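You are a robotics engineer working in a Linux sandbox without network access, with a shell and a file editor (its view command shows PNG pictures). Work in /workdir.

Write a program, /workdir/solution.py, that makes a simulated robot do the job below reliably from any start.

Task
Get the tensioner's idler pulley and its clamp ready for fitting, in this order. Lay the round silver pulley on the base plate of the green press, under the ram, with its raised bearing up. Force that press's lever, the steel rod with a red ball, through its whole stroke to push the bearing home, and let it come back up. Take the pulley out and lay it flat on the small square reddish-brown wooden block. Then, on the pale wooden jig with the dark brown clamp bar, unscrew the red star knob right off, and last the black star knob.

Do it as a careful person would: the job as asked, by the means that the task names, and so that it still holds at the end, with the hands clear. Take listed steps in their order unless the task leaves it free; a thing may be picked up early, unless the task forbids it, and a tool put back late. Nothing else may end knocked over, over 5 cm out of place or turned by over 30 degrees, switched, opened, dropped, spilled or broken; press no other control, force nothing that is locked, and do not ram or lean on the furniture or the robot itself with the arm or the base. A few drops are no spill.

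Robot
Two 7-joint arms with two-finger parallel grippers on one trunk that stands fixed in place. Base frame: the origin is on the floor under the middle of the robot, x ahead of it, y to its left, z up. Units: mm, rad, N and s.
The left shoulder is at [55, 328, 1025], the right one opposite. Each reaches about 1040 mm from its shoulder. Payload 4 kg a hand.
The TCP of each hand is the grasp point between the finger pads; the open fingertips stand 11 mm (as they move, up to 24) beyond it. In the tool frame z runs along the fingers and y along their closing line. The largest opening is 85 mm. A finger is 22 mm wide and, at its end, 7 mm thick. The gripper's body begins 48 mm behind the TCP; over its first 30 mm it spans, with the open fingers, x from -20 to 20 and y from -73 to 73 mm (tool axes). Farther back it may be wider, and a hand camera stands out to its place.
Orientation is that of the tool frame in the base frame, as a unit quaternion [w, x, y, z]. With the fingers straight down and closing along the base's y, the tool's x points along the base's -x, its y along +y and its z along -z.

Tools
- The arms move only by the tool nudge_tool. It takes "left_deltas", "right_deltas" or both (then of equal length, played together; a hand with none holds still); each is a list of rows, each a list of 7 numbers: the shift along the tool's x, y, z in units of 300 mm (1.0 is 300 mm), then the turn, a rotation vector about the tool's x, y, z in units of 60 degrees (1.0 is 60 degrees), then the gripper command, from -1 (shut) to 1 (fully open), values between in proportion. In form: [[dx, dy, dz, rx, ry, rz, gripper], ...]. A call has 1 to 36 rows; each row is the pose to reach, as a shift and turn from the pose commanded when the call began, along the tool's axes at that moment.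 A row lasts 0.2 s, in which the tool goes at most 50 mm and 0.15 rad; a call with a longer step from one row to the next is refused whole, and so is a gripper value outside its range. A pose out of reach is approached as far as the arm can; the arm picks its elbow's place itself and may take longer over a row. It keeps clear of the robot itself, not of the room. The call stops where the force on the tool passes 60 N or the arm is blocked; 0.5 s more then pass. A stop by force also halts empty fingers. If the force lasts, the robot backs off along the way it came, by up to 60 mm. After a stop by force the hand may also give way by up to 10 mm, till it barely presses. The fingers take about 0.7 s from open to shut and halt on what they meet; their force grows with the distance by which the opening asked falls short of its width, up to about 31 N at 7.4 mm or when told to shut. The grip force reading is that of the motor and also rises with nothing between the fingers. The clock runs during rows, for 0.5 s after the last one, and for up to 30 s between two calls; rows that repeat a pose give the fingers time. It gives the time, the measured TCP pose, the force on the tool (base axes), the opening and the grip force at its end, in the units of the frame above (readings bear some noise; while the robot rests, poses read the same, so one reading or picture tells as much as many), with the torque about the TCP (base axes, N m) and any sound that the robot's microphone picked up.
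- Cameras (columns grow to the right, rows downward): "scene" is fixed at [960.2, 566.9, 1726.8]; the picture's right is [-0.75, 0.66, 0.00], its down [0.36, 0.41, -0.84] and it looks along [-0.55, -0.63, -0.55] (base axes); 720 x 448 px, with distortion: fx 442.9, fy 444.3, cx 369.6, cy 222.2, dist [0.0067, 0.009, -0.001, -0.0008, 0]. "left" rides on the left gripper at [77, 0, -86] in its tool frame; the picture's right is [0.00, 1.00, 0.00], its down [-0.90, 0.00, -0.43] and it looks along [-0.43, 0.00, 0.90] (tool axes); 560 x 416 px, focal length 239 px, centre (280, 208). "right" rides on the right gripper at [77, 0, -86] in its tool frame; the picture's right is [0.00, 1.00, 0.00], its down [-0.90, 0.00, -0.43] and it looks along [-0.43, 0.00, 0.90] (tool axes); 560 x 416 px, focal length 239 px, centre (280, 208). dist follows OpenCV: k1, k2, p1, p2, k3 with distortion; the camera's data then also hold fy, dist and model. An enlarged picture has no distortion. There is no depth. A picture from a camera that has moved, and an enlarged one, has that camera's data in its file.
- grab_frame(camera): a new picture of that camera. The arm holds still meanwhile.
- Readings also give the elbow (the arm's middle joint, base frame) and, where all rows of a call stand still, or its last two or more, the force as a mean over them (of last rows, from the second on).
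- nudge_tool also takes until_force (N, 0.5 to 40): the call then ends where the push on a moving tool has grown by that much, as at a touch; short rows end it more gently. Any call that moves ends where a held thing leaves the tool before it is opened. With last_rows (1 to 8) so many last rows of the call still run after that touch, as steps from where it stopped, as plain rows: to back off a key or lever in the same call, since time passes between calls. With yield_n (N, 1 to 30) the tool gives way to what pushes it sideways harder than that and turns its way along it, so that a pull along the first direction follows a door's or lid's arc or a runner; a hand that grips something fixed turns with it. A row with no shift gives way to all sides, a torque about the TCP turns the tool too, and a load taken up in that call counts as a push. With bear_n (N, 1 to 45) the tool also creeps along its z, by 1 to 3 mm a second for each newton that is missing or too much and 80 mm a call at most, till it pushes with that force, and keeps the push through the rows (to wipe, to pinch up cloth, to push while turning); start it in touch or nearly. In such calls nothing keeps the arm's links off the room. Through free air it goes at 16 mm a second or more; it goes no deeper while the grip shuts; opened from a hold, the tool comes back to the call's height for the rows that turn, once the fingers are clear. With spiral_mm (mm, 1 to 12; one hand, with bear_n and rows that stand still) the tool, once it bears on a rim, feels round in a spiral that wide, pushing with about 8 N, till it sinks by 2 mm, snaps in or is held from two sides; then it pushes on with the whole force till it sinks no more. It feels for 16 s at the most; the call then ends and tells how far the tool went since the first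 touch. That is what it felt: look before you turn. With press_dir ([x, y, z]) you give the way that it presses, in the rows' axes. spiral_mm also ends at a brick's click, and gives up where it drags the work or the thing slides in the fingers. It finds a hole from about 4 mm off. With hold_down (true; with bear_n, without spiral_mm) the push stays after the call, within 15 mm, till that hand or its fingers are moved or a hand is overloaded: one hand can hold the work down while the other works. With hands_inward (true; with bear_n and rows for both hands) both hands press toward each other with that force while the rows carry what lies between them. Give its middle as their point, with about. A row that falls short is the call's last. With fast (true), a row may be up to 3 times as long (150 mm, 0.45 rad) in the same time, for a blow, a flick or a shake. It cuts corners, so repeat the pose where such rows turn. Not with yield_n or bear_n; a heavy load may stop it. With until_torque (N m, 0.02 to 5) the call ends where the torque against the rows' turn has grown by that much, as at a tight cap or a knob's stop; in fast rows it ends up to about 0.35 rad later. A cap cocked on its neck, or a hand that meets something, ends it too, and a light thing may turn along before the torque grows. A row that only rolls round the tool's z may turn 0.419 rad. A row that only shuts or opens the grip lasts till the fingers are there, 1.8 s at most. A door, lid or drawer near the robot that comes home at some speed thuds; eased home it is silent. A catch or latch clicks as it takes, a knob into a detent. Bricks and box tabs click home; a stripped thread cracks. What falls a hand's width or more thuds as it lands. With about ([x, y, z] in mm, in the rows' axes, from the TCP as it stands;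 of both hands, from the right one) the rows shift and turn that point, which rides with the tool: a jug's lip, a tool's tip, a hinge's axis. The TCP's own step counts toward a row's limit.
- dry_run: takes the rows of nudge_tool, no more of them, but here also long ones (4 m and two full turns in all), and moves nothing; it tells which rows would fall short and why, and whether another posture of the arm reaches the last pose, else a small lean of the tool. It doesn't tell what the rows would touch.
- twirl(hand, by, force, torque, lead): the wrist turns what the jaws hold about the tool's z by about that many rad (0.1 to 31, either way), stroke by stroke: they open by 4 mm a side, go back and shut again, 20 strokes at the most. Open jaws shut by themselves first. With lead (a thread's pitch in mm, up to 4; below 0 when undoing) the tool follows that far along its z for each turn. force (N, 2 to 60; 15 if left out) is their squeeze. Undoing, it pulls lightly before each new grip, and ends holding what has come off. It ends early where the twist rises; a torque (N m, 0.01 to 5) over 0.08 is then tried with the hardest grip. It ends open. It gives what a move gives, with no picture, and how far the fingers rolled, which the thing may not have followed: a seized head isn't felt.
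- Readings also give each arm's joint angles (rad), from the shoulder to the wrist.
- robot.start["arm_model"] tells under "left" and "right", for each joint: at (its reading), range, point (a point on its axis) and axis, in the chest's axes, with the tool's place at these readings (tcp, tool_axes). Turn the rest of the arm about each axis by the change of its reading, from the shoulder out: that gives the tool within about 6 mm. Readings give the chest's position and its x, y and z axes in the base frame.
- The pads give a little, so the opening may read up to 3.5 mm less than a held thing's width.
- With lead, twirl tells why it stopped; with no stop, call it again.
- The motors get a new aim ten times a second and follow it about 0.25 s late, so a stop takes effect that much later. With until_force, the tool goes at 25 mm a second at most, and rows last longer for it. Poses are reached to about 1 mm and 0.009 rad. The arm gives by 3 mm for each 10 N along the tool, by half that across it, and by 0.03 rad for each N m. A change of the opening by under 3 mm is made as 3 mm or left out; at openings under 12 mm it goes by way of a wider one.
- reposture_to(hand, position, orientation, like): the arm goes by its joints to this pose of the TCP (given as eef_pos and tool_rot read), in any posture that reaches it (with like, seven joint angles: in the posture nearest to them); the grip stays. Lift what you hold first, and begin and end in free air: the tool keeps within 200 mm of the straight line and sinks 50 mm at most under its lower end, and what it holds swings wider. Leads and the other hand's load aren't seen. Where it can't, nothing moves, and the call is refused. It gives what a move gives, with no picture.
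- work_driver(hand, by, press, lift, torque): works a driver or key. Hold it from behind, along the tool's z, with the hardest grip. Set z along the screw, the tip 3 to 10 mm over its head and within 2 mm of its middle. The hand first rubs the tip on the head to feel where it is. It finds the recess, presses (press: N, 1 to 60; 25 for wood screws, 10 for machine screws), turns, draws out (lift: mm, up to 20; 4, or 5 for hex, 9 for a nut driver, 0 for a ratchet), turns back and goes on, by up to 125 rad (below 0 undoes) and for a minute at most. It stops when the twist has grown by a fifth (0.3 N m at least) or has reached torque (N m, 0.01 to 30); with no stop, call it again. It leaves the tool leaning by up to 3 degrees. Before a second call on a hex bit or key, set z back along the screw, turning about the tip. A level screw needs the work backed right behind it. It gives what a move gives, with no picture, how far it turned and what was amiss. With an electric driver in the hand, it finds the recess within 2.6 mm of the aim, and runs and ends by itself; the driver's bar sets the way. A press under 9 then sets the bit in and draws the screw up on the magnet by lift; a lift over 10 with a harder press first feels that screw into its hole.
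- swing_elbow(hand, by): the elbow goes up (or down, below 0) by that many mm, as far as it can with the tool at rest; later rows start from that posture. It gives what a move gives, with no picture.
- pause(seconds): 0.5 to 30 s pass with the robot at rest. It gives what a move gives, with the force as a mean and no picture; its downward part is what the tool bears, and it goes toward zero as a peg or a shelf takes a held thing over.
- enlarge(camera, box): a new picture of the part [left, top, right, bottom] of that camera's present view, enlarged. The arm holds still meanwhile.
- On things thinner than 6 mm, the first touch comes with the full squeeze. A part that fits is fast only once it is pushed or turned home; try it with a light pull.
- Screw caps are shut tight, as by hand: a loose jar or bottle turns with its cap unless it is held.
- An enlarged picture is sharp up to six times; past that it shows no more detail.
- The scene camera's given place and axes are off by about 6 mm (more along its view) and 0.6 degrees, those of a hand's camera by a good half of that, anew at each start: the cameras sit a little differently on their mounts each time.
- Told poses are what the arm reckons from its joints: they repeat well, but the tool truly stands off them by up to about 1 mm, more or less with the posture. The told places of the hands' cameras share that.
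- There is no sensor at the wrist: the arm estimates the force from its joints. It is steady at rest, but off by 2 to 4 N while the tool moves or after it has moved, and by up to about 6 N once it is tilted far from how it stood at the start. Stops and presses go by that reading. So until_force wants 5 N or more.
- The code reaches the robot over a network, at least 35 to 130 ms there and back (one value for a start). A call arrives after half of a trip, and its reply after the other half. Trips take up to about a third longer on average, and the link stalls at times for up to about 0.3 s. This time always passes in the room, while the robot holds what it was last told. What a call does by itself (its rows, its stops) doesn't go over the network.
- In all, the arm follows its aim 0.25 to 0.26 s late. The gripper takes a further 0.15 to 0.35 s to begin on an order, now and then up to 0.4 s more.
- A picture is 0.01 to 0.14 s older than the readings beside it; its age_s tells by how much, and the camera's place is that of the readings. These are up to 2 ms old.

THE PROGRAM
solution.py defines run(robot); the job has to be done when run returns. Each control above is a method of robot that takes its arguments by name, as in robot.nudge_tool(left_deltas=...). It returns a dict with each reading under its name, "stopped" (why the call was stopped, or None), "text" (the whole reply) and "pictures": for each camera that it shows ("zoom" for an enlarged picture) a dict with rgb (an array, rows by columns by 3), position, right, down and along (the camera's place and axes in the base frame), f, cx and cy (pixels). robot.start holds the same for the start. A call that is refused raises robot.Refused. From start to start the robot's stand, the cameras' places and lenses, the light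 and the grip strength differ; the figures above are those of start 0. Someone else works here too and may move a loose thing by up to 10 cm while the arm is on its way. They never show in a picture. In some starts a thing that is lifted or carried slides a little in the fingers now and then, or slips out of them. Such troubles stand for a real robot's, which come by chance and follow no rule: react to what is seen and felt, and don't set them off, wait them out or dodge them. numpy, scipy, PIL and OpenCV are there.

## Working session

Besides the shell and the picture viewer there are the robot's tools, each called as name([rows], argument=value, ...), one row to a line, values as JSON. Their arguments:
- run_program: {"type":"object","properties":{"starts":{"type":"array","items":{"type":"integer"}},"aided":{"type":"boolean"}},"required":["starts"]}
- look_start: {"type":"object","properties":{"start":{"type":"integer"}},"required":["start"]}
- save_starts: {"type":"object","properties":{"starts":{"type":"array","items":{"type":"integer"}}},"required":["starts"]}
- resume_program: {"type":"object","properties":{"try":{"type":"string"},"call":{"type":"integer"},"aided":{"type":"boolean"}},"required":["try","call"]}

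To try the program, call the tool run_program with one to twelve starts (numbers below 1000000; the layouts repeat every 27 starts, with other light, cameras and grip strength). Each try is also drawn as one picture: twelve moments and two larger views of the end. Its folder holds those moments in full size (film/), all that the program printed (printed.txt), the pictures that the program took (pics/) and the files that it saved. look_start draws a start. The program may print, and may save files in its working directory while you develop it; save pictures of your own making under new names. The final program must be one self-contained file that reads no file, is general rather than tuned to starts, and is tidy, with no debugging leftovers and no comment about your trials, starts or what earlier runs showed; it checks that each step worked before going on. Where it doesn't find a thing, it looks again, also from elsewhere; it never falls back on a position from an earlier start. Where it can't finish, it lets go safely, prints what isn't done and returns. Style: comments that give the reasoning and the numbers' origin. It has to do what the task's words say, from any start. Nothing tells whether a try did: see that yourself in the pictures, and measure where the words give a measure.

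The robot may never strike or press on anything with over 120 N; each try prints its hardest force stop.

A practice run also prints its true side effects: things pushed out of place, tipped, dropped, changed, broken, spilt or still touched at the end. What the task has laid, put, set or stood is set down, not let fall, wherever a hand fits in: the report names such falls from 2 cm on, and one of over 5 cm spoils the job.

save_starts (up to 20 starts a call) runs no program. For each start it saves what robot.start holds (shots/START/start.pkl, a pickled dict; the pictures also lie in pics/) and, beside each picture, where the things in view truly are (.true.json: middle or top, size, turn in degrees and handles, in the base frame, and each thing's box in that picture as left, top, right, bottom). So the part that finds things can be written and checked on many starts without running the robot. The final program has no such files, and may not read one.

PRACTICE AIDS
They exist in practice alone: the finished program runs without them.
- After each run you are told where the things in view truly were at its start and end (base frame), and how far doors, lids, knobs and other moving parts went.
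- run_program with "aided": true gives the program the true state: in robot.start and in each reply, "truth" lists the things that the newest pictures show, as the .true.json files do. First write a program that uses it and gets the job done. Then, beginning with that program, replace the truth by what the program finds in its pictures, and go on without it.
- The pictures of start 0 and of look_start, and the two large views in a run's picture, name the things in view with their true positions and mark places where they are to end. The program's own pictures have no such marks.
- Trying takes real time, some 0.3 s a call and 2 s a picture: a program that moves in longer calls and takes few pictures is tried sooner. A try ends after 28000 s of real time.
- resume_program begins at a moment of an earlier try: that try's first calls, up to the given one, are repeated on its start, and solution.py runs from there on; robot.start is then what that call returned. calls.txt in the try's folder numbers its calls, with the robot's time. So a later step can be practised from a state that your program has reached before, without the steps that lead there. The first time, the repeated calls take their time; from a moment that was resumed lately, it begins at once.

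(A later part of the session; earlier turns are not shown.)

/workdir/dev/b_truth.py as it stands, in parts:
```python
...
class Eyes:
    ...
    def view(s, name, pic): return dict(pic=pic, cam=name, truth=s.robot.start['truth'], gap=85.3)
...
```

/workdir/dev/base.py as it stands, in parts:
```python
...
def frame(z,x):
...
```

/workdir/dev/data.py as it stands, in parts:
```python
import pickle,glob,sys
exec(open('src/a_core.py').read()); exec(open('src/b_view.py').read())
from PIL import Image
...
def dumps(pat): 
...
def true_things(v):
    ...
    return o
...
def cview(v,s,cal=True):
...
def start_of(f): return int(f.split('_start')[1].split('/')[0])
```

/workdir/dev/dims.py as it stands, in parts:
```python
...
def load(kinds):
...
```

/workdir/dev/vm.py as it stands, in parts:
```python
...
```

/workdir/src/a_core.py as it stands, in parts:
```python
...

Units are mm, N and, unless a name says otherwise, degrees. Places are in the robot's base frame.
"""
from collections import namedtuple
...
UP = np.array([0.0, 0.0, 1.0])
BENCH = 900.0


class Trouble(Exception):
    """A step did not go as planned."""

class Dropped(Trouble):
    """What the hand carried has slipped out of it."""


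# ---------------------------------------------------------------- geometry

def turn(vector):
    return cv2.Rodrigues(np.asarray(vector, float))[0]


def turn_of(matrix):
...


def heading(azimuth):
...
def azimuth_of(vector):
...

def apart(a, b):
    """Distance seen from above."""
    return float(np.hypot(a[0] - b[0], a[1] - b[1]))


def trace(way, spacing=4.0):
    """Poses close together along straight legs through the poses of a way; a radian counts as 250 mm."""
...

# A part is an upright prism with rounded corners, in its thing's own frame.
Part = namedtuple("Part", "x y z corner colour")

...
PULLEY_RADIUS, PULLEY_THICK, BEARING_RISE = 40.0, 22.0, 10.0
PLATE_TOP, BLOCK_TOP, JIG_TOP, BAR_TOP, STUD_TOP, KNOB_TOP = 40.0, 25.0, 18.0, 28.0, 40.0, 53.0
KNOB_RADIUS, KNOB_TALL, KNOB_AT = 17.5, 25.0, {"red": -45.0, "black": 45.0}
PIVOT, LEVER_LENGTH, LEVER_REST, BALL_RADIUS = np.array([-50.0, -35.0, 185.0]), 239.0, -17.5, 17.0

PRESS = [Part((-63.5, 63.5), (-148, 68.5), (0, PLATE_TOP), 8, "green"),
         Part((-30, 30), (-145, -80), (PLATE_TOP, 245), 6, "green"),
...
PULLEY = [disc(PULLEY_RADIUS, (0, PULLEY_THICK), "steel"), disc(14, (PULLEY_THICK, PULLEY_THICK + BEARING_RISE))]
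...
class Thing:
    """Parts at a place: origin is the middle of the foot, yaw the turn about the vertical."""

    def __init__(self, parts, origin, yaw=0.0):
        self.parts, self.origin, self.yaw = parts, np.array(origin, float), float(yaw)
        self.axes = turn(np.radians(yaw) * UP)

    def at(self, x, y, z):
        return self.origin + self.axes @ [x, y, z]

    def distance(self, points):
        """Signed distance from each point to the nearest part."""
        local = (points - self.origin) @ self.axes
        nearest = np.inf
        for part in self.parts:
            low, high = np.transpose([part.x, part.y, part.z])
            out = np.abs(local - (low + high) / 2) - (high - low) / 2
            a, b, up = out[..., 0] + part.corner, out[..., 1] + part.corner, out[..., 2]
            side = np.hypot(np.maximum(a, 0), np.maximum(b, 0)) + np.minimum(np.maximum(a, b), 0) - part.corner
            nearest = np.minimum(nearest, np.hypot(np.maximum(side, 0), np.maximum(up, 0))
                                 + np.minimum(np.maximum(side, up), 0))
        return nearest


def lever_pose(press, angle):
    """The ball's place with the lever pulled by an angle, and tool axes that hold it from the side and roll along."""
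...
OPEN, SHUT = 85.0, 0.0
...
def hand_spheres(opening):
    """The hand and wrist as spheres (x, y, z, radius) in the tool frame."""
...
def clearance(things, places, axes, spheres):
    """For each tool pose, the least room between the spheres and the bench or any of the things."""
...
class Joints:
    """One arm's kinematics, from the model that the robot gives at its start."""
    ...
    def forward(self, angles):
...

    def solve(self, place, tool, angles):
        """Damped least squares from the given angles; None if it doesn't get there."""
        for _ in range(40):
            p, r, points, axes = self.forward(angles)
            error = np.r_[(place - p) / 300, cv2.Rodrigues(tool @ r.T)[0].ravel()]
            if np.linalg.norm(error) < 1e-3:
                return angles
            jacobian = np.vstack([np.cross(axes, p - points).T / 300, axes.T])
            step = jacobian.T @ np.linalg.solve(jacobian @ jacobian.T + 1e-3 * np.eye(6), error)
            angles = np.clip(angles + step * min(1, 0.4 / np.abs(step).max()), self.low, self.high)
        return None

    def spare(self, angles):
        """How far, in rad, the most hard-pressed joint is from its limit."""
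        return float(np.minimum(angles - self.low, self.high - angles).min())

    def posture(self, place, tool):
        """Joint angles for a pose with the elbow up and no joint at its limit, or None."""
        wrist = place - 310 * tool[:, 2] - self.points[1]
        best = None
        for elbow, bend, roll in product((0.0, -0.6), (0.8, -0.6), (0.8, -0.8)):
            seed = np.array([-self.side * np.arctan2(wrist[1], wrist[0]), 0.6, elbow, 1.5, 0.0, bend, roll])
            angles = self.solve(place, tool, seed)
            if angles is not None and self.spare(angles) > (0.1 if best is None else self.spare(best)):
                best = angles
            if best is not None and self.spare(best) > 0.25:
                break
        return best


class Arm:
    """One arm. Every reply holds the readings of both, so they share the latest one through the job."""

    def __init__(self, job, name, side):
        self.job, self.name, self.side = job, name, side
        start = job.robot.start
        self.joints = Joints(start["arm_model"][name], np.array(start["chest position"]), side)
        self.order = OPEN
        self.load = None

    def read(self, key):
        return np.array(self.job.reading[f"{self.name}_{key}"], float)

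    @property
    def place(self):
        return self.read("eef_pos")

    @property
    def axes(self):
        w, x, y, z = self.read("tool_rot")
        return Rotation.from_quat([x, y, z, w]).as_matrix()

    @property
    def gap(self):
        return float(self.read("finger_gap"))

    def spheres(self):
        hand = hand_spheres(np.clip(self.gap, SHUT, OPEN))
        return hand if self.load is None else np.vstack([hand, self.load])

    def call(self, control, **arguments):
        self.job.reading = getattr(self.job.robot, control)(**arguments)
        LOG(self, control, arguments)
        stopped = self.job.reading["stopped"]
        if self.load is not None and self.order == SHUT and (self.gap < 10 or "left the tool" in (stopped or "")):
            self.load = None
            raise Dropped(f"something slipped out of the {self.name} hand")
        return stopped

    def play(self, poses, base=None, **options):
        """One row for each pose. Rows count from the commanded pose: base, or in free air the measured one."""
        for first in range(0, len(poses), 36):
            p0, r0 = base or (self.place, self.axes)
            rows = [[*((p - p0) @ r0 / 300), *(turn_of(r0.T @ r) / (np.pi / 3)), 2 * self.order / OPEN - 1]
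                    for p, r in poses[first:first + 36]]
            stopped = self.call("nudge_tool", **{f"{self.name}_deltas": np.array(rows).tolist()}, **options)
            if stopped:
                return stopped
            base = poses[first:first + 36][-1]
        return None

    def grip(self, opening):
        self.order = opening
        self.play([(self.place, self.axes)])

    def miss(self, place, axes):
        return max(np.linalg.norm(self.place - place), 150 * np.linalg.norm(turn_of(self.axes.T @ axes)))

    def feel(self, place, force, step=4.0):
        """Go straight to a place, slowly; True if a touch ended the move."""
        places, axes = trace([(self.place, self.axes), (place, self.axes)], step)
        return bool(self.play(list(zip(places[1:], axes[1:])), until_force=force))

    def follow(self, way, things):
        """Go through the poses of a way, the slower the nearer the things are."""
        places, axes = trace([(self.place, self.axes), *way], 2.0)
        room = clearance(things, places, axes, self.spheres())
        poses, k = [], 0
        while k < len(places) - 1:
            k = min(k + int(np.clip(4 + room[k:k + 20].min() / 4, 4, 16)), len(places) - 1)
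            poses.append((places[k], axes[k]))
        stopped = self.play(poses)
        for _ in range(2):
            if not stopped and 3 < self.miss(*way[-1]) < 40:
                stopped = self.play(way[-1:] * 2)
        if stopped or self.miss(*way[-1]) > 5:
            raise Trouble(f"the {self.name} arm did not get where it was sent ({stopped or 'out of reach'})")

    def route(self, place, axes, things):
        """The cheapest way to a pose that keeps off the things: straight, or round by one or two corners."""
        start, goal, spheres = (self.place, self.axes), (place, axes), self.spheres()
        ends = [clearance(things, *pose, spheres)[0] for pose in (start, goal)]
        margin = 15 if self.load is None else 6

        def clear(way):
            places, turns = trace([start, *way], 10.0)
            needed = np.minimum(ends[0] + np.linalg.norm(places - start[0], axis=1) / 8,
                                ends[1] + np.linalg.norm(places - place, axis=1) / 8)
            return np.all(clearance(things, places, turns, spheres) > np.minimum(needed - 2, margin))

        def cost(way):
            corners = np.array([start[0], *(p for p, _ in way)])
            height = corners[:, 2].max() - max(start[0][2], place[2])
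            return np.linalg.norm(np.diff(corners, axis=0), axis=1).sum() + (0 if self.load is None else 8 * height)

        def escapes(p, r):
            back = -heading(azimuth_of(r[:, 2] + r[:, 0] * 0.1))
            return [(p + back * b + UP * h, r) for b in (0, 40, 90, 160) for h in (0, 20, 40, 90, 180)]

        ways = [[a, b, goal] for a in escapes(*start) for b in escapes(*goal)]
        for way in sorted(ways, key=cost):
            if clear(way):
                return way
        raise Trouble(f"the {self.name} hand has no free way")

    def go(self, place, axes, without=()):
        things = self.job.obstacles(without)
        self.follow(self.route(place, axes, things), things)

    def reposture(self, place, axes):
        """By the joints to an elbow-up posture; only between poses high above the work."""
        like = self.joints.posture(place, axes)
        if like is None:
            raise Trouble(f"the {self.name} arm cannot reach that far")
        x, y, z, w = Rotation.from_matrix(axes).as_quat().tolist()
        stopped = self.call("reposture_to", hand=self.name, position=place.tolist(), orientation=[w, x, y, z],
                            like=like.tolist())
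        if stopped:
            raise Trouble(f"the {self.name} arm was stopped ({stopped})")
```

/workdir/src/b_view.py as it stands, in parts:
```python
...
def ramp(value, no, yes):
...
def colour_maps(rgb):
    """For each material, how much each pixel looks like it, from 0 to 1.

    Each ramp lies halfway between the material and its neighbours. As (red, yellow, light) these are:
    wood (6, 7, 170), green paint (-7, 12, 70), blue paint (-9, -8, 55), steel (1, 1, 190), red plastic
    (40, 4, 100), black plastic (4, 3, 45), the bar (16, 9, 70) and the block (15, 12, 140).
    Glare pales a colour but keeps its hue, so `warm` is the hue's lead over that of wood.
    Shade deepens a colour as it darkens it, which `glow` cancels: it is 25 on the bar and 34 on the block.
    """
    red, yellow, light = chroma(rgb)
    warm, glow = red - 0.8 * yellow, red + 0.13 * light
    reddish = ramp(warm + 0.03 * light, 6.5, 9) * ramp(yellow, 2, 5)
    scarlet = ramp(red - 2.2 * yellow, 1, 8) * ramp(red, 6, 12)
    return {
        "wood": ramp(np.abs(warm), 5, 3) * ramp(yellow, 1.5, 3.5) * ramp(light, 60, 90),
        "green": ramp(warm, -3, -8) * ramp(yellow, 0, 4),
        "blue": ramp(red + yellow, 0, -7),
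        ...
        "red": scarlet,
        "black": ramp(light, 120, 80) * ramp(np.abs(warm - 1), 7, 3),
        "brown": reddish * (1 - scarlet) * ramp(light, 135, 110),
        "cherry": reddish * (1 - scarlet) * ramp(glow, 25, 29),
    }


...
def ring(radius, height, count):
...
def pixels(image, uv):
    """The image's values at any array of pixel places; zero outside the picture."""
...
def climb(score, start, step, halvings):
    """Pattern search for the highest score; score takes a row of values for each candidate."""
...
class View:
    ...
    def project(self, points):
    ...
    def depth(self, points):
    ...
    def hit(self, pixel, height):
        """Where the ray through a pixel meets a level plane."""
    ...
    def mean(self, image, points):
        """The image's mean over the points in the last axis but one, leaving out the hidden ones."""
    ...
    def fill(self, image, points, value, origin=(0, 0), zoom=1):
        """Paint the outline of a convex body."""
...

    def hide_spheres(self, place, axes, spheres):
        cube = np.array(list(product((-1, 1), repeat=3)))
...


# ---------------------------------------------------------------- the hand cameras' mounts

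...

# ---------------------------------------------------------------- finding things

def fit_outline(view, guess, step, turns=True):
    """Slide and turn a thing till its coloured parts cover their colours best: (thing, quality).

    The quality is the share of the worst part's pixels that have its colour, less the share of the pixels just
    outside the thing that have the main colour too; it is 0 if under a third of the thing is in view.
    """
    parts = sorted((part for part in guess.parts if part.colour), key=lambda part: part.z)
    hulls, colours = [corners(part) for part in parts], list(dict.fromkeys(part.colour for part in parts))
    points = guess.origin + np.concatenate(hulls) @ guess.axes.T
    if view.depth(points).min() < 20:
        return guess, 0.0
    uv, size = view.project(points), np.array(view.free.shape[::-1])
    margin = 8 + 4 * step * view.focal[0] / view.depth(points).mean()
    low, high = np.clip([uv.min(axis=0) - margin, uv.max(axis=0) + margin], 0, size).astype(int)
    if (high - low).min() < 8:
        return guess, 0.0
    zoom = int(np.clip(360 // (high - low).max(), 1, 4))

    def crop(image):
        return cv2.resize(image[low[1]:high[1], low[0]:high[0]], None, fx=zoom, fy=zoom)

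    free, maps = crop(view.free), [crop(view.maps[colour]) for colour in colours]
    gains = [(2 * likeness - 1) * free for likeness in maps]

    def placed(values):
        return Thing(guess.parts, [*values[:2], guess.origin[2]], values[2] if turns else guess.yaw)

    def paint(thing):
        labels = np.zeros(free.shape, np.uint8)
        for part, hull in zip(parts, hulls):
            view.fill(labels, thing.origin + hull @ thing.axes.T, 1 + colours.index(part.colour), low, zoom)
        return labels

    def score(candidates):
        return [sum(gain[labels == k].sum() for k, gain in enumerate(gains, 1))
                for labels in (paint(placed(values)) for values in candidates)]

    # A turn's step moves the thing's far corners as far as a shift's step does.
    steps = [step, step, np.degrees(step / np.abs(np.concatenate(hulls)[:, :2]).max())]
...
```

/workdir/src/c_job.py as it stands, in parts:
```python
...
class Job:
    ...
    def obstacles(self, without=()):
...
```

```bash
cd /workdir && grep -n "left the tool" -B4 -A5 runs/012_start2/log.txt runs/012_start2/printed.txt | cut -c1-260 | head -20; python - <<'E'
exec(open('dev/data.py').read())
d=pickle.load(open('shots/0/start.pkl','rb'))
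for n in('left','right'):
    m=d['arm_model'][n]; print(n,np.dot(m['axis'][6],m['tool_axes'][2]),np.array(m['range']).ravel())
E
```

```text
runs/012_start2/log.txt-14-26.9 l nudge 7 {'until_force': 10} [569.5 -25.4 918.6] F [-0.2  0.7  3.5] gap 85.1 q [-0.4  1.2 -1.4  2.  -0.8 -0.5  1.9] ["left joints allow a turn about the tool's z of: [3.491, -6.109]"]
runs/012_start2/log.txt-15-   look 8 pulley 
runs/012_start2/log.txt-16-28.6 l nudge 1  [570.  -24.7 918.7] F [-0.8  0.3  4.2] gap 77.0 q [-0.4  1.2 -1.4  2.  -0.8 -0.4  1.9] ["left joints allow a turn about the tool's z of: [3.491, -6.109]"]
runs/012_start2/log.txt-17-29.6 l nudge 2  [569.7 -24.9 928.8] F [-1.9 -1.1  1.6] gap 77.0 q [-0.4  1.2 -1.4  2.  -0.8 -0.4  2. ] ["left joints allow a turn about the tool's z of: [3.491, -6.109]"]
runs/012_start2/log.txt:18:31.4 l nudge 16  [603.7 -12.6 967. ] F [-0.5 -0.3  4. ] gap 0.0 q [-0.4  0.9 -1.1  1.8 -1.1  0.   2.1] ["left joints allow a turn about the tool's z of: [5.061, -5.411]", 'stopped in row 5 (left hand): the held thing left the tool; t
runs/012_start2/log.txt-19-   TRUE idler pulley [570.0, -26.0, 911.0] 1.0 0
--
runs/012_start2/printed.txt:1:not done: the left arm did not get where it was sent (stopped in row 5 (left hand): the held thing left the tool; the commanded pose is now the measured one)
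left 1.00000037 [-3.05  3.05 -2.2   2.2  -3.05  3.05  0.03  2.53 -3.05  3.05 -2.04  2.04 -3.05  3.05]
right -1.00000221 [-3.05  3.05 -2.2   2.2  -3.05  3.05  0.03  2.53 -3.05  3.05 -2.04  2.04 -3.05  3.05]
```

```bash
cd /workdir && cp src/a_core.py dev/a_core_old.py && cp src/c_job.py dev/c_job_old.py && python - <<'E'
s=open('src/a_core.py').read()
def rep(a,b,n=1):
    global s
    assert s.count(a)>=1,a
    s=s.replace(a,b)
rep('''Units are mm, N and, unless a name says otherwise, degrees. Places are in the robot's base frame.
"""''','''The left hand carries the pulley by its rim, the right hand pulls the lever, and for each knob one hand holds
the jig down while the other unscrews. Things are found by fitting their known shapes to the pictures.
Units are mm and N; azimuths, dips and yaws are in degrees, turns in rad. Places are in the robot's base frame.
"""''')
rep("BENCH = 900.0\n","BENCH = 900.0  # the height of the bench's top\n")
rep('''class Dropped(Trouble):
    """What the hand carried has slipped out of it."""
''','''class Dropped(Trouble):
    """What the hand carried has slipped out of it."""


class OutOfReach(Trouble):
    """The arm fell short of a pose without touching anything."""
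''')
rep('''def apart(a, b):''','''def facing(axes):
    """The azimuth of a slanted tool; its closing line gives that even with the fingers straight down."""
    return azimuth_of(axes[:, 1]) + 90


def apart(a, b):''')
rep('''# A part is an upright prism with rounded corners, in its thing's own frame.
''','''# A part is an upright prism with rounded corners, in its thing's own frame. The sizes are the things' own,
# as measured in the hand cameras' pictures. Parts with a colour are looked for; all parts are kept clear of.
''')
rep('''PIVOT, LEVER_LENGTH''','''# The press's frame lies under the ram, with y toward its open side. The lever rests leaning back.
PIVOT, LEVER_LENGTH''')
rep("(-148, 68.5)","(-148, 70)")
rep('''    """Parts at a place: origin is the middle of the foot, yaw the turn about the vertical."""

    def __init__(self, parts, origin, yaw=0.0):
        self.parts, self.origin, self.yaw = parts, np.array(origin, float), float(yaw)
        self.axes = turn(np.radians(yaw) * UP)
''','''    """Parts at a place: origin is the middle of the foot, yaw the turn about the vertical, tilt a level turn."""

    def __init__(self, parts, origin, yaw=0.0, tilt=(0.0, 0.0)):
        self.parts, self.origin, self.yaw, self.tilt = parts, np.array(origin, float), float(yaw), np.array(tilt)
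        self.axes = turn([*tilt, 0.0]) @ turn(np.radians(yaw) * UP)

    def off(self, other):
        """How far this is from another sight of the same thing, taken 60 mm out from its middle."""
        return float(np.linalg.norm(self.origin - other.origin) + 60 * np.linalg.norm(turn_of(self.axes.T @ other.axes)))
''')
a=s.index('    def solve(self'); b=s.index('    def spare(')
s=s[:a]+'''    def solve(self, place, tool, angles):
        """Damped least squares from the given angles, the third of which stays; None if it doesn't get there."""
        for _ in range(30):
            p, r, points, axes = self.forward(angles)
            error = np.r_[(place - p) / 300, cv2.Rodrigues(tool @ r.T)[0].ravel()]
            if np.linalg.norm(error) < 2e-3:
                return angles
            jacobian = np.vstack([np.cross(axes, p - points).T / 300, axes.T]) * [1, 1, 0, 1, 1, 1, 1]
            step = jacobian.T @ np.linalg.solve(jacobian @ jacobian.T + 1e-3 * np.eye(6), error)
            angles = np.clip(angles + step * min(1, 0.4 / np.abs(step).max()), self.low, self.high)
        return None

'''+s[b:]
a=s.index('    def posture('); b=s.index('class Arm:')
s=s[:a]+'''    def posture(self, place, tool):
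        """Joint angles for a pose with the elbow up or a little out, and no joint at its limit; or None."""
        wrist = place - 310 * tool[:, 2] - self.points[1]
        best = None
        for elbow, bend, roll in product((0.0, -0.7), (0.8, -0.6), (0.8, -0.8)):
            seed = np.array([-self.side * np.arctan2(wrist[1], wrist[0]), 0.6, elbow, 1.5, 0.0, bend, roll])
            angles = self.solve(place, tool, seed)
            if angles is not None and self.spare(angles) > (0.1 if best is None else self.spare(best) + 0.05):
                best = angles
            if best is not None and self.spare(best) > 0.35:
                break
        return best


'''+s[b:]
a=s.index('class Arm:')
s=s[:a]+'''class Arm:
    """One arm. Every reply holds the readings of both, so they share the latest one through the job."""

    def __init__(self, job, name, side):
        self.job, self.name, self.side = job, name, side
        start = job.robot.start
        self.joints = Joints(start["arm_model"][name], np.array(start["chest position"]), side)
        self.order = OPEN  # the opening that every row asks for
        self.load = None  # what the hand carries, as spheres in the tool frame
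        self.mount, self.mount_quality = np.zeros(6), 0.0

    def read(self, key):
        return np.array(self.job.reading[f"{self.name}_{key}"], float)

    @property
    def place(self):
        return self.read("eef_pos")

    @property
    def axes(self):
        w, x, y, z = self.read("tool_rot")
        return Rotation.from_quat([x, y, z, w]).as_matrix()

    @property
    def gap(self):
        return float(np.clip(self.read("finger_gap"), SHUT, OPEN))

    def spheres(self):
        hand = hand_spheres(self.gap)
        return hand if self.load is None else np.vstack([hand, self.load])

    def distance(self, points):
        """Distance from points to the hand and wrist, taken as a rod 60 mm thick in radius."""
        local = (points - self.place) @ self.axes
        return np.linalg.norm(local - np.clip(local, [0, 0, -340], [0, 0, -35]), axis=-1) - 60

    def call(self, control, **arguments):
        self.job.reading = getattr(self.job.robot, control)(**arguments)
        stopped = self.job.reading["stopped"]
        if self.load is not None and (self.gap < 10 or "left the tool" in (stopped or "")):
            self.load = None
            raise Dropped(f"something slipped out of the {self.name} hand")
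        return stopped

    def play(self, poses, base=None, **options):
        """One row for each pose. Rows count from the commanded pose: base, or in free air the measured one."""
        for first in range(0, len(poses), 36):
            p0, r0 = base or (self.place, self.axes)
            rows = [[*((p - p0) @ r0 / 300), *(turn_of(r0.T @ r) / (np.pi / 3)), 2 * self.order / OPEN - 1]
                    for p, r in poses[first:first + 36]]
            stopped = self.call("nudge_tool", **{f"{self.name}_deltas": np.array(rows).tolist()}, **options)
            if stopped:
                return stopped
            base = poses[first:first + 36][-1]
        return None

    def grip(self, opening):
        self.order = opening
        if opening != SHUT:
            self.load = None
        self.play([(self.place, self.axes)])

    def miss(self, place, axes):
        return max(np.linalg.norm(self.place - place), 150 * np.linalg.norm(turn_of(self.axes.T @ axes)))

    def feel(self, place, force=10, step=4.0):
        """Go straight to a place, slowly; True if a touch ended the move."""
        places, axes = trace([(self.place, self.axes), (place, self.axes)], step)
        return bool(self.play(list(zip(places[1:], axes[1:])), until_force=force))

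    def lower(self, place):
        """Go down to a touch, at a place or up to 8 mm under it; False if nothing is there.

        The force reading wavers by 4 N, so a stop well above the place only counts once it repeats.
        """
        last = np.inf
        for _ in range(5):
            if not self.feel(place - 8 * UP, 6, 3.0):
                return False
            if self.place[2] < place[2] + 2 or self.place[2] > last - 1:
                break
            last = self.place[2]
        return True

    def roll_to(self, wrist):
        """Roll about the fingers till the last joint reads this again, which may be the long way round."""
        for _ in range(2):
            angle = np.clip(self.side * (wrist - self.read("joint angles")[6]), -3, 3)
            shares = np.linspace(0, 1, int(abs(angle) / 0.25) + 2)[1:]
            if abs(angle) > 0.2:
                self.play([(self.place, self.axes @ turn(share * angle * UP)) for share in shares])

    def follow(self, way):
        """Go through the poses of a way: 40 mm a second near things, up to 160 in the open."""
        places, axes = trace([(self.place, self.axes), *way], 2.0)
        room = clearance(self.job.obstacles(self), places, axes, self.spheres())
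        poses, k = [], 0
        while k < len(places) - 1:
            k = min(k + int(np.clip(4 + room[k:k + 20].min() / 4, 4, 16)), len(places) - 1)
            poses.append((places[k], axes[k]))
        stopped = self.play(poses)
        for _ in range(2):
            if not stopped and 3 < self.miss(*way[-1]) < 35:
                stopped = self.play(way[-1:] * 2)
        if stopped:
            raise Trouble(f"the {self.name} arm was stopped: {stopped}")
        if self.miss(*way[-1]) > 5:
            raise OutOfReach(f"the {self.name} arm fell short of where it was sent")

    def route(self, place, axes):
        """The cheapest way to a pose that keeps off the things: straight, or round by one or two corners."""
        start, goal, spheres, things = (self.place, self.axes), (place, axes), self.spheres(), self.job.obstacles(self)
        ends = [clearance(things, *pose, spheres)[0] for pose in (start, goal)]
        margin = 15 if self.load is None else 8

        def clear(way):
            # Near its ends a way needs no more room than the ends themselves have.
            places, turns = trace([start, *way], 10.0)
            needed = np.minimum(ends[0] + np.linalg.norm(places - start[0], axis=1) / 8,
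                                ends[1] + np.linalg.norm(places - place, axis=1) / 8)
            return np.all(clearance(things, places, turns, spheres) > np.minimum(needed - 2, margin))

        def cost(way):
            # A load is carried low, so that it falls only a little if it slips.
            corners = np.array([start[0], *(p for p, _ in way)])
            height = corners[:, 2].max() - max(start[0][2], place[2])
            return np.linalg.norm(np.diff(corners, axis=0), axis=1).sum() + (0 if self.load is None else 8 * height)

        def escapes(p, r):
            return [(p - heading(facing(r)) * b + UP * h, r) for b in (0, 40, 90, 160) for h in (0, 20, 40, 90, 180)]

        for way in sorted(([a, b, goal] for a in escapes(*start) for b in escapes(*goal)), key=cost):
            if clear(way):
                return way
        raise Trouble(f"the {self.name} hand has no free way")

    def go(self, place, axes):
        if self.miss(place, axes) > 1.5:
            self.follow(self.route(place, axes))

    def reposture(self, place, axes):
        """Go by the joints to an elbow-up posture. The tool may stray, so both ends must be high above the work."""
        like = self.joints.posture(place, axes)
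        if like is None:
            raise OutOfReach(f"the {self.name} arm cannot reach that far")
        x, y, z, w = Rotation.from_matrix(axes).as_quat().tolist()
        try:
            self.call("reposture_to", hand=self.name, position=place.tolist(), orientation=[w, x, y, z],
                      like=like.tolist())
        except self.job.robot.Refused:
            pass  # it knows no way by the joints; the straight way below may still do
        self.go(place, axes)
'''
open('src/a_core.py','w').write(s)

s=open('src/b_view.py').read()
rep('''    reddish = ramp(warm + 0.03 * light, 6.5, 9) * ramp(yellow, 2, 5)
''','')
rep('''        "brown": reddish * (1 - scarlet) * ramp(light, 135, 110),
        "cherry": reddish * (1 - scarlet) * ramp(glow, 25, 29),''','''        "brown": ramp(warm + 0.03 * light, 6.5, 9) * ramp(yellow, 2, 5) * ramp(light, 135, 110) * (1 - scarlet),
        "cherry": ramp(red + 0.2 * yellow + 0.04 * light, 14.7, 17.7) * ramp(glow, 25, 29) * (1 - scarlet),''')
a=s.index('    def hide_spheres'); b=s.index('# ---------------------------------------------------------------- the hand cameras')
s=s[:a]+'''    def hide_spheres(self, place, axes, spheres, margin):
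        """One convex body round these spheres of a tool's frame, unless it reaches behind the camera."""
        cube = np.array(list(product((-0.8, 0.8), repeat=3)))
        points = place + (spheres[:, None, :3] + (spheres[:, None, 3:] + margin) * cube).reshape(-1, 3) @ axes.T
        if self.depth(points).min() > 10:
            self.fill(self.free, points, 0)


'''+s[b:]
a=s.index('# ---------------------------------------------------------------- finding things')
s=s[:a]+'''# ---------------------------------------------------------------- finding things

class Outline:
    """A thing's coloured parts against the colours in the patch of a picture round where it is expected."""

    def __init__(self, view, near, reach):
        self.view = view
        self.parts = sorted((part for part in near.parts if part.colour), key=lambda part: part.z)
        self.hulls = [corners(part) for part in self.parts]
        points = near.origin + np.concatenate(self.hulls) @ near.axes.T
        uv, margin = view.project(points), 8 + reach * view.focal[0] / max(view.depth(points).mean(), 50)
        size = np.array(view.free.shape[::-1])
        self.low = np.clip(uv.min(axis=0) - margin, 0, size - 8).astype(int)
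        high = np.clip(uv.max(axis=0) + margin, self.low + 8, size).astype(int)
        self.zoom = int(np.clip(360 // (high - self.low).max(), 1, 4))

        def crop(image):
            return cv2.resize(image[self.low[1]:high[1], self.low[0]:high[0]], None, fx=self.zoom, fy=self.zoom)

        self.free, self.maps = crop(view.free), [crop(view.maps[part.colour]) for part in self.parts]
        self.gains = [(2 * likeness - 1) * self.free for likeness in self.maps]

    def paint(self, thing):
        """Each part's pixels get its number; the cameras look down, so higher parts cover lower ones."""
        labels = np.zeros(self.free.shape, np.uint8)
        for k, hull in enumerate(self.hulls, 1):
            self.view.fill(labels, thing.origin + hull @ thing.axes.T, k, self.low, self.zoom)
        return labels

    def score(self, thing):
        labels = self.paint(thing)
        return sum(gain[labels == k].sum() for k, gain in enumerate(self.gains, 1))

    def quality(self, thing):
        """The share of right pixels in the worst colour, less the share of the main colour just outside the thing.

        It is 0 if under 40 per cent of the lowest part is in view.
        """
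        labels, lowest = self.paint(thing), thing.origin + self.hulls[0] @ thing.axes.T
        whole = cv2.contourArea(cv2.convexHull(self.view.project(lowest).astype(np.float32))) * self.zoom ** 2
        if self.view.depth(lowest).min() < 20 or self.free[labels > 0].sum() < 0.4 * whole:
            return 0.0
        tally = {}
        for k, (part, likeness) in enumerate(zip(self.parts, self.maps), 1):
            seen = self.free[labels == k]
            tally[part.colour] = tally.get(part.colour, 0) + np.array([likeness[labels == k] @ seen, seen.sum()])
        outside = cv2.distanceTransform((labels == 0).astype(np.uint8), cv2.DIST_L2, 3) / self.zoom
        band = self.free * ((outside > 3) & (outside < 7))
        spill = (self.maps[0] * band).sum() / max(band.sum(), 1)
        return float(min(right / count if count > 20 else 0.6 for right, count in tally.values()) - spill)


def fit_outline(view, guess, step):
    """Slide and turn a thing till its parts cover their colours best, to a quarter millimetre: (thing, quality)."""
    outline = Outline(view, guess, 4 * step)

    def placed(x, y, yaw):
        return Thing(guess.parts, [x, y, guess.origin[2]], yaw)

    # A turn's step moves the thing's far corners as far as a shift's step does.
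    steps = [step, step, np.degrees(step / np.abs(np.concatenate(outline.hulls)[:, :2]).max())]
    best, _ = climb(lambda rows: [outline.score(placed(*row)) for row in rows],
                    [*guess.origin[:2], guess.yaw], steps, int(np.log2(step)) + 2)
    return placed(*best), outline.quality(placed(*best))


def find_outline(view, parts, centre, radius, yaws, level=BENCH):
    """The best fit of a thing to any patch of its main colour within a radius of a centre: (thing, quality)."""
    main = min((part for part in parts if part.colour), key=lambda part: part.z)
    body = np.concatenate([corners(part) for part in parts if part.colour == main.colour])
    middle = (body.min(axis=0) + body.max(axis=0)) / 2
    mask = (view.maps[main.colour] * view.free > 0.5).astype(np.uint8)
    _, _, stats, centroids = cv2.connectedComponentsWithStats(cv2.morphologyEx(mask, cv2.MORPH_OPEN, np.ones((3, 3))))
    fits = [(None, 0.0)]
    for area, centroid in zip(stats[1:, cv2.CC_STAT_AREA], centroids[1:]):
        place = view.hit(centroid, level + middle[2])
        expected = cv2.contourArea(cv2.convexHull(view.project(place + body - middle).astype(np.float32)))
        if apart(place, centre) < radius and 0.15 < area / max(expected, 1) < 3:
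            guesses = [Thing(parts, place - turn(np.radians(yaw) * UP) @ middle, yaw) for yaw in yaws]
            guesses.sort(key=Outline(view, guesses[0], np.ptp(body[:, :2])).score, reverse=True)
            fits += [fit_outline(view, guess, 8.0) for guess in guesses[:3]]
    return max(fits, key=lambda fit: fit[1])


# The pulley's upper flange shows a lip 44 mm in radius; its bearing has a dark seal 10 mm in radius.
LIP = ring(44.2, PULLEY_THICK - 1.2, 48)
FACE = np.concatenate([ring(radius, PULLEY_THICK, 10) for radius in (23, 30, 37)])


def pulley_marks(view, poses, width):
    """For rows of (x, y, z, tilt x, tilt y): how plain, 0 to 1, the lip, the face, a flush and a raised seal are.

    The steel mirrors the room, so the lip is any change of tone across it, taken over twice the width in pixels.
    """
    axes = Rotation.from_rotvec(np.column_stack([poses[:, 3:], np.zeros(len(poses))])).as_matrix()

    def at(points):
        return poses[:, None, :3] + points @ axes.transpose(0, 2, 1)

    def seal(height):
        dark, bright = (view.mean(view.tones[..., 0], at(ring(radius, height, 16))) for radius in (10.3, 17))
        return np.clip((bright - dark) / 3, 0, 1)

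    uv = view.project(at(LIP))
    tangents = np.roll(uv, 1, axis=1) - np.roll(uv, -1, axis=1)
    across = width * tangents[..., ::-1] * [-1, 1] / (np.linalg.norm(tangents, axis=-1, keepdims=True) + 1e-9)
    step = np.linalg.norm(pixels(view.tones, uv + across) - pixels(view.tones, uv - across), axis=-1)
    free = pixels(view.free, uv + across) * pixels(view.free, uv - across)
    lip = (free * step / (step + 1)).sum(axis=1) / np.maximum(free.sum(axis=1), 0.4 * len(LIP))
    return lip, view.mean(view.maps["steel"], at(FACE)), seal(PULLEY_THICK), seal(PULLEY_THICK + BEARING_RISE)


def fit_pulley(view, poses, ways):
    """Refine the likeliest few of many poses, along the given ways in which they may change: (pose, quality)."""
    def score(rows, width):
        lip, face, flush, raised = pulley_marks(view, rows, width)
        return 2 * lip + np.minimum(face, 0.8) + np.maximum(flush, raised) / 2

    poses = poses[view.mean(view.maps["steel"], poses[:, None, :3] + FACE[:10]) > 0.3]
    if not len(poses):
        return None, 0.0
    scale = view.focal[0] / np.median(view.depth(poses[:, :3]))
    scores, fits = score(poses, max(1.5, 3.5 * scale)), []
    for _ in range(6):
        pose = poses[np.argmax(scores)]
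        scores[np.linalg.norm((poses - pose) * [1, 1, 1, 60, 60], axis=1) < 14] = 0
        for width, step in ((max(1.5, 2 * scale), 2.0), (1.2, 1.0)):
            change, _ = climb(lambda rows: score(pose + rows @ ways, width), np.zeros(len(ways)), step, 2)
            pose = pose + change @ ways
        lip, face, flush, raised = np.ravel(pulley_marks(view, pose[None], 1.2))
        fits.append((pose, lip if face > 0.5 and max(flush, raised) > 0.25 else 0.0))
    return max(fits, key=lambda fit: fit[1])


def find_pulley(view, centre, radius):
    """The pulley flat on the bench, the block or the plate, or else leaning from the bench on something; or None.

    A lip that fits scores over 0.55; one that only touches the true lip here and there, under 0.4.
    """
    span = np.arange(-radius, radius + 1, 5.0)
    places = np.array([(centre[0] + x, centre[1] + y) for x in span for y in span if np.hypot(x, y) <= radius])

    def grid(stands):
        return np.concatenate([np.column_stack([places, np.tile(stand, (len(places), 1))]) for stand in stands])

    pose, quality = fit_pulley(view, grid([(BENCH + top, 0, 0) for top in (0, BLOCK_TOP, PLATE_TOP)]), np.eye(5)[:2])
    if quality < 0.52:
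        stands = [(BENCH + PULLEY_RADIUS * np.sin(tilt), *(tilt * heading(azimuth)[:2]))
                  for tilt in np.radians([15, 28, 41, 54]) for azimuth in range(0, 360, 20)]
        leaning, better = fit_pulley(view, grid(stands), np.diag([1, 1, 1, 1 / 30, 1 / 30]))
        if better > quality + 0.08:
            pose, quality = leaning, better
    return Thing(PULLEY, pose[:3], tilt=pose[3:]) if quality > 0.45 else None


def bearing_home(view, pulley):
    """Seen aslant, a seal that stands 10 mm proud shows about 7 mm beyond the pulley's middle."""
    _, _, flush, raised = np.ravel(pulley_marks(view, np.r_[pulley.origin, pulley.tilt][None], 1.2))
    return flush > raised + 0.15


def lever_up(view, press):
    """Whether the red ball fills the place where it rests; 3 degrees of pull take it off there."""
    ball, _ = lever_pose(press, 0)
    return view.mean(view.maps["red"], ball + ring(0.55 * BALL_RADIUS, 0, 24) @ view.axes.T) > 0.6
'''
open('src/b_view.py','w').write(s)
E
cat > dev/t8.py <<'E'
exec(open('dev/data.py').read())
import time
R=[]
for f,v in [*dumps('runs/014_*/v00[4589]*.pkl'),*dumps('runs/013_*/v*_pulley.pkl')][int(sys.argv[1])::2]:
    s=start_of(f)
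    if v['held'] or 'idler pulley' not in [t['name'] for t in v['truth']]: continue
    if 'arbor press anvil' not in v['all']: v['all']['arbor press anvil']={'top':[730,-10,940]}
    T=true_things(v); V=cview(v,s); P=T['pulley'].origin; t0=time.time(); d=np.linalg.norm(P-V.eye)
    p=find_pulley(V,T['press'].origin if d>300 else P+[30,20,0],400 if d>300 else 140); dt=time.time()-t0
    n=int(f.split('/v')[1][:3]); lev=[int(g.split('/v')[1][:3]) for g in glob.glob(f'runs/013_start{s}/v*_lever.pkl')]
    home='013' in f and n>max(lev)
    if p is None or p.off(T['pulley'])>(2.5 if d<300 else 7) or (d<300 and bearing_home(V,p)!=home) or dt>2.5: print(f[5:],'d %d'%d,p and (p.origin-P,p.tilt,bearing_home(V,p),np.ravel(pulley_marks(V,np.r_[p.origin,p.tilt][None],1.2))),home,'%.1fs'%dt)
    if p: R.append([d,pulley_marks(V,np.r_[p.origin,p.tilt][None],1.2)[0][0],dt])
R=np.array(R); print(len(R),'lip',np.percentile(R[:,1],[0,5,50]),'t',R[:,2].mean())
for f,v in list(dumps('runs/013_*/v*_lever.pkl'))[int(sys.argv[1])::2]:
    V=cview(v,0,False); p=true_things(v)['press']; print([round(float(V.mean(V.maps['red'],lever_pose(p,a)[0]+ring(9.3,0,24)@V.axes.T)),2) for a in(0,3,6)],end=' ')
E
(python dev/t8.py 0 >/tmp/a.txt &  python dev/t8.py 1 >/tmp/b.txt; wait); cat /tmp/a.txt /tmp/b.txt
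```

```text
014_start12/v008_pulley.pkl d 233 (array([0., 1., 0.]), array([0., 0.]), np.False_, array([0.69, 1.  , 0.48, 1.  ], dtype=float32)) False 0.1s
014_start17/v004_overview.pkl d 590 (array([ 230.25, -362.  ,   40.  ]), array([0., 0.]), np.True_, array([0.55, 0.56, 1.  , 0.  ], dtype=float32)) False 0.2s
014_start17/v008_pulley.pkl d 157 None False 0.8s
014_start26/v008_pulley.pkl d 159 (array([ 2.25, -0.25,  0.  ]), array([0., 0.]), np.False_, array([0.64, 1.  , 0.44, 0.51], dtype=float32)) False 0.1s
014_start27/v004_overview.pkl d 629 (array([-1.25,  7.  ,  0.  ]), array([0., 0.]), np.True_, array([0.61, 1.  , 0.47, 0.12], dtype=float32)) False 0.2s
013_start1/v010_pulley.pkl d 180 (array([0.25, 1.  , 0.  ]), array([0., 0.]), np.False_, array([0.69, 1.  , 0.38, 0.64], dtype=float32)) False 0.1s
013_start1/v012_pulley.pkl d 125 (array([-0.25,  1.25,  0.  ]), array([0., 0.]), np.False_, array([0.73, 0.99, 0.63, 0.67], dtype=float32)) False 0.1s
013_start1/v014_pulley.pkl d 183 (array([0.  , 0.25, 0.  ]), array([0., 0.]), np.False_, array([0.74, 0.94, 0.47, 1.  ], dtype=float32)) False 0.1s
013_start1/v018_pulley.pkl d 181 (array([0.25, 0.5 , 0.  ]), array([0., 0.]), np.True_, array([0.74, 0.97, 1.  , 0.27], dtype=float32)) True 0.1s
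013_start2/v010_pulley.pkl d 182 (array([ 0.5 , -0.25,  0.  ]), array([0., 0.]), np.False_, array([0.66, 1.  , 0.43, 0.59], dtype=float32)) False 0.1s
013_start2/v012_pulley.pkl d 127 (array([0.25, 0.5 , 0.  ]), array([0., 0.]), np.False_, array([0.71, 0.99, 0.58, 0.67], dtype=float32)) False 0.1s
013_start2/v014_pulley.pkl d 184 (array([ 0.25, -0.5 ,  0.  ]), array([0., 0.]), np.False_, array([0.71, 0.9 , 0.44, 0.99], dtype=float32)) False 0.1s
013_start2/v018_pulley.pkl d 185 (array([ 1.  , -0.25,  0.  ]), array([0., 0.]), np.True_, array([0.7 , 0.92, 0.97, 0.27], dtype=float32)) True 0.1s
013_start24/v010_pulley.pkl d 172 (array([ 0.5 , -1.25,  0.  ]), array([0., 0.]), np.False_, array([0.64, 0.99, 0.46, 0.55], dtype=float32)) False 0.1s
013_start24/v012_pulley.pkl d 120 (array([ 0.75, -0.75,  0.  ]), array([0., 0.]), np.False_, array([0.69, 0.97, 0.7 , 0.64], dtype=float32)) False 0.1s
013_start24/v014_pulley.pkl d 179 (array([ 0.25, -0.75,  0.  ]), array([0., 0.]), np.False_, array([0.68, 0.89, 0.33, 0.94], dtype=float32)) False 0.1s
013_start24/v018_pulley.pkl d 176 (array([ 0.25, -0.75,  0.  ]), array([0., 0.]), np.True_, array([0.69, 0.9 , 0.92, 0.19], dtype=float32)) True 0.1s
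013_start3/v010_pulley.pkl d 180 (array([-1.  , -0.25,  0.  ]), array([0., 0.]), np.False_, array([0.68, 0.97, 0.4 , 0.59], dtype=float32)) False 0.2s
013_start3/v012_pulley.pkl d 127 (array([-1.,  0.,  0.]), array([0., 0.]), np.False_, array([0.72, 1.  , 0.52, 0.68], dtype=float32)) False 0.1s
013_start3/v014_pulley.pkl d 184 (array([-1.  ,  0.25,  0.  ]), array([0., 0.]), np.False_, array([0.7 , 0.9 , 0.51, 0.91], dtype=float32)) False 0.1s
013_start3/v018_pulley.pkl d 185 (array([-1.5,  0.5,  0. ]), array([0., 0.]), np.True_, array([0.7 , 0.93, 1.  , 0.21], dtype=float32)) True 0.1s
013_start5/v012_pulley.pkl d 179 (array([ 0. , -0.5,  0. ]), array([0., 0.]), np.False_, array([0.67, 0.97, 0.45, 0.88], dtype=float32)) False 0.1s
013_start5/v017_pulley.pkl d 584 (array([-374.25,  -22.75,  -14.01]), array([0.67, 0.45]), np.True_, array([0.65, 0.59, 1.  , 0.  ], dtype=float32)) False 2.1s
013_start5/v020_pulley.pkl d 120 (array([0.25, 0.25, 0.  ]), array([0., 0.]), np.True_, array([0.65, 0.84, 1.  , 0.44], dtype=float32)) True 0.1s
013_start5/v024_pulley.pkl d 179 (array([ 0.  , -1.25,  0.  ]), array([0., 0.]), np.True_, array([0.61, 1.  , 1.  , 0.15], dtype=float32)) True 0.1s
013_start7/v011_pulley.pkl d 194 (array([ 0.75, -0.75,  0.  ]), array([0., 0.]), np.False_, array([0.7 , 1.  , 0.42, 0.87], dtype=float32)) False 0.1s
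013_start7/v016_pulley.pkl d 587 (array([-239.25,   12.25,   -7.51]), array([ 0.57, -0.65]), np.True_, array([0.74, 0.52, 1.  , 0.  ], dtype=float32)) False 2.3s
013_start7/v019_pulley.pkl d 137 (array([-29.  ,  -0.75, -12.01]), array([ 0.17, -0.8 ]), np.True_, array([0.54, 0.83, 1.  , 0.  ], dtype=float32)) True 1.1s
013_start7/v023_pulley.pkl d 194 (array([0.25, 0.  , 0.  ]), array([0., 0.]), np.True_, array([0.61, 1.  , 1.  , 0.19], dtype=float32)) True 0.1s
58 lip [0.54 0.57 0.64] t 0.21775928859052987
[0.97, 0.4, 0.0] [0.99, 0.41, 0.0] [1.0, 0.65, 0.22] [0.96, 0.36, 0.0] [0.94, 0.43, 0.0] [1.0, 0.51, 0.03] 014_start17/v005_survey.pkl d 500 (array([-0.75,  8.75,  0.  ]), array([0., 0.]), np.True_, array([0.53, 1.  , 0.56, 0.39], dtype=float32)) False 0.2s
014_start17/v009_block.pkl d 351 None False 3.6s
014_start20/v009_block.pkl d 395 (array([-2.75,  6.  ,  0.  ]), array([0., 0.]), np.True_, array([0.49, 1.  , 0.75, 0.21], dtype=float32)) False 4.5s
014_start27/v005_survey.pkl d 496 (array([ 387.75, -319.5 ,   40.  ]), array([0., 0.]), np.True_, array([0.65, 0.7 , 1.  , 0.  ], dtype=float32)) False 0.2s
014_start31/v005_survey.pkl d 493 (array([ 373.25, -331.75,   40.  ]), array([0., 0.]), np.True_, array([0.59, 0.54, 1.  , 0.  ], dtype=float32)) False 0.2s
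013_start1/v011_pulley.pkl d 183 (array([0.  , 1.25, 0.  ]), array([0., 0.]), np.False_, array([0.68, 0.98, 0.45, 0.76], dtype=float32)) False 0.1s
013_start1/v016_pulley.pkl d 685 None False 1.4s
013_start1/v019_pulley.pkl d 125 (array([-0.25,  0.25,  0.  ]), array([0., 0.]), np.True_, array([0.58, 0.8 , 1.  , 0.26], dtype=float32)) True 0.2s
013_start1/v023_pulley.pkl d 184 (array([0.25, 0.25, 0.  ]), array([0., 0.]), np.True_, array([0.6 , 1.  , 0.96, 0.14], dtype=float32)) True 0.1s
013_start2/v011_pulley.pkl d 185 (array([ 0.5 , -0.25,  0.  ]), array([0., 0.]), np.False_, array([0.66, 0.98, 0.38, 0.7 ], dtype=float32)) False 0.1s
013_start2/v016_pulley.pkl d 584 None False 1.6s
013_start2/v019_pulley.pkl d 127 (array([ 0.75, -0.25,  0.  ]), array([0., 0.]), np.True_, array([0.56, 0.79, 0.89, 0.47], dtype=float32)) True 0.1s
013_start2/v023_pulley.pkl d 185 (array([-0.25, -0.75,  0.  ]), array([0., 0.]), np.True_, array([0.6 , 1.  , 1.  , 0.16], dtype=float32)) True 0.1s
013_start24/v011_pulley.pkl d 177 (array([ 0.75, -1.75,  0.  ]), array([0., 0.]), np.False_, array([0.64, 0.95, 0.31, 0.67], dtype=float32)) False 0.1s
013_start24/v016_pulley.pkl d 642 None False 1.4s
013_start24/v019_pulley.pkl d 120 (array([0.5, 0. , 0. ]), array([0., 0.]), np.True_, array([0.58, 0.79, 0.95, 0.37], dtype=float32)) True 0.1s
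013_start24/v023_pulley.pkl d 180 (array([ 0.25, -0.5 ,  0.  ]), array([0., 0.]), np.True_, array([0.57, 1.  , 0.98, 0.13], dtype=float32)) True 0.1s
013_start3/v011_pulley.pkl d 183 (array([-1.  , -0.25,  0.  ]), array([0., 0.]), np.False_, array([0.68, 0.98, 0.35, 0.66], dtype=float32)) False 0.1s
013_start3/v016_pulley.pkl d 620 None False 1.3s
013_start3/v019_pulley.pkl d 127 (array([-1.  ,  0.25,  0.  ]), array([0., 0.]), np.True_, array([0.57, 0.81, 0.89, 0.44], dtype=float32)) True 0.1s
013_start3/v023_pulley.pkl d 185 (array([-0.5,  0.5,  0. ]), array([0., 0.]), np.True_, array([0.58, 1.  , 0.96, 0.16], dtype=float32)) True 0.1s
013_start5/v011_pulley.pkl d 175 (array([ 0. , -0.5,  0. ]), array([0., 0.]), np.False_, array([0.67, 1.  , 0.47, 0.69], dtype=float32)) False 0.1s
013_start5/v013_pulley.pkl d 120 (array([ 0.25, -0.25,  0.  ]), array([0., 0.]), np.False_, array([0.73, 0.99, 0.61, 0.78], dtype=float32)) False 0.1s
013_start5/v015_pulley.pkl d 186 (array([ 0.25, -0.5 ,  0.  ]), array([0., 0.]), np.False_, array([0.7 , 0.95, 0.52, 0.96], dtype=float32)) False 0.1s
013_start5/v019_pulley.pkl d 178 (array([ 0.25, -0.5 ,  0.  ]), array([0., 0.]), np.True_, array([0.71, 0.91, 1.  , 0.29], dtype=float32)) True 0.1s
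013_start7/v010_pulley.pkl d 189 (array([ 0.75, -0.75,  0.  ]), array([0., 0.]), np.False_, array([0.7 , 1.  , 0.41, 0.79], dtype=float32)) False 0.1s
013_start7/v012_pulley.pkl d 137 (array([ 0.75, -0.5 ,  0.  ]), array([0., 0.]), np.False_, array([0.76, 1.  , 0.6 , 0.79], dtype=float32)) False 0.1s
013_start7/v014_pulley.pkl d 194 (array([ 0.25, -0.5 ,  0.  ]), array([0., 0.]), np.False_, array([0.69, 0.92, 0.52, 1.  ], dtype=float32)) False 0.1s
013_start7/v018_pulley.pkl d 192 (array([ 0.25, -0.75,  0.  ]), array([0., 0.]), np.True_, array([0.7 , 0.86, 1.  , 0.44], dtype=float32)) True 0.1s
51 lip [0.49 0.53 0.62] t 0.23445001770468318
[0.96, 0.4, 0.0] [0.99, 0.41, 0.0] [1.0, 0.66, 0.22] [0.96, 0.37, 0.0] [0.97, 0.46, 0.0] [1.0, 0.51, 0.09] 
```

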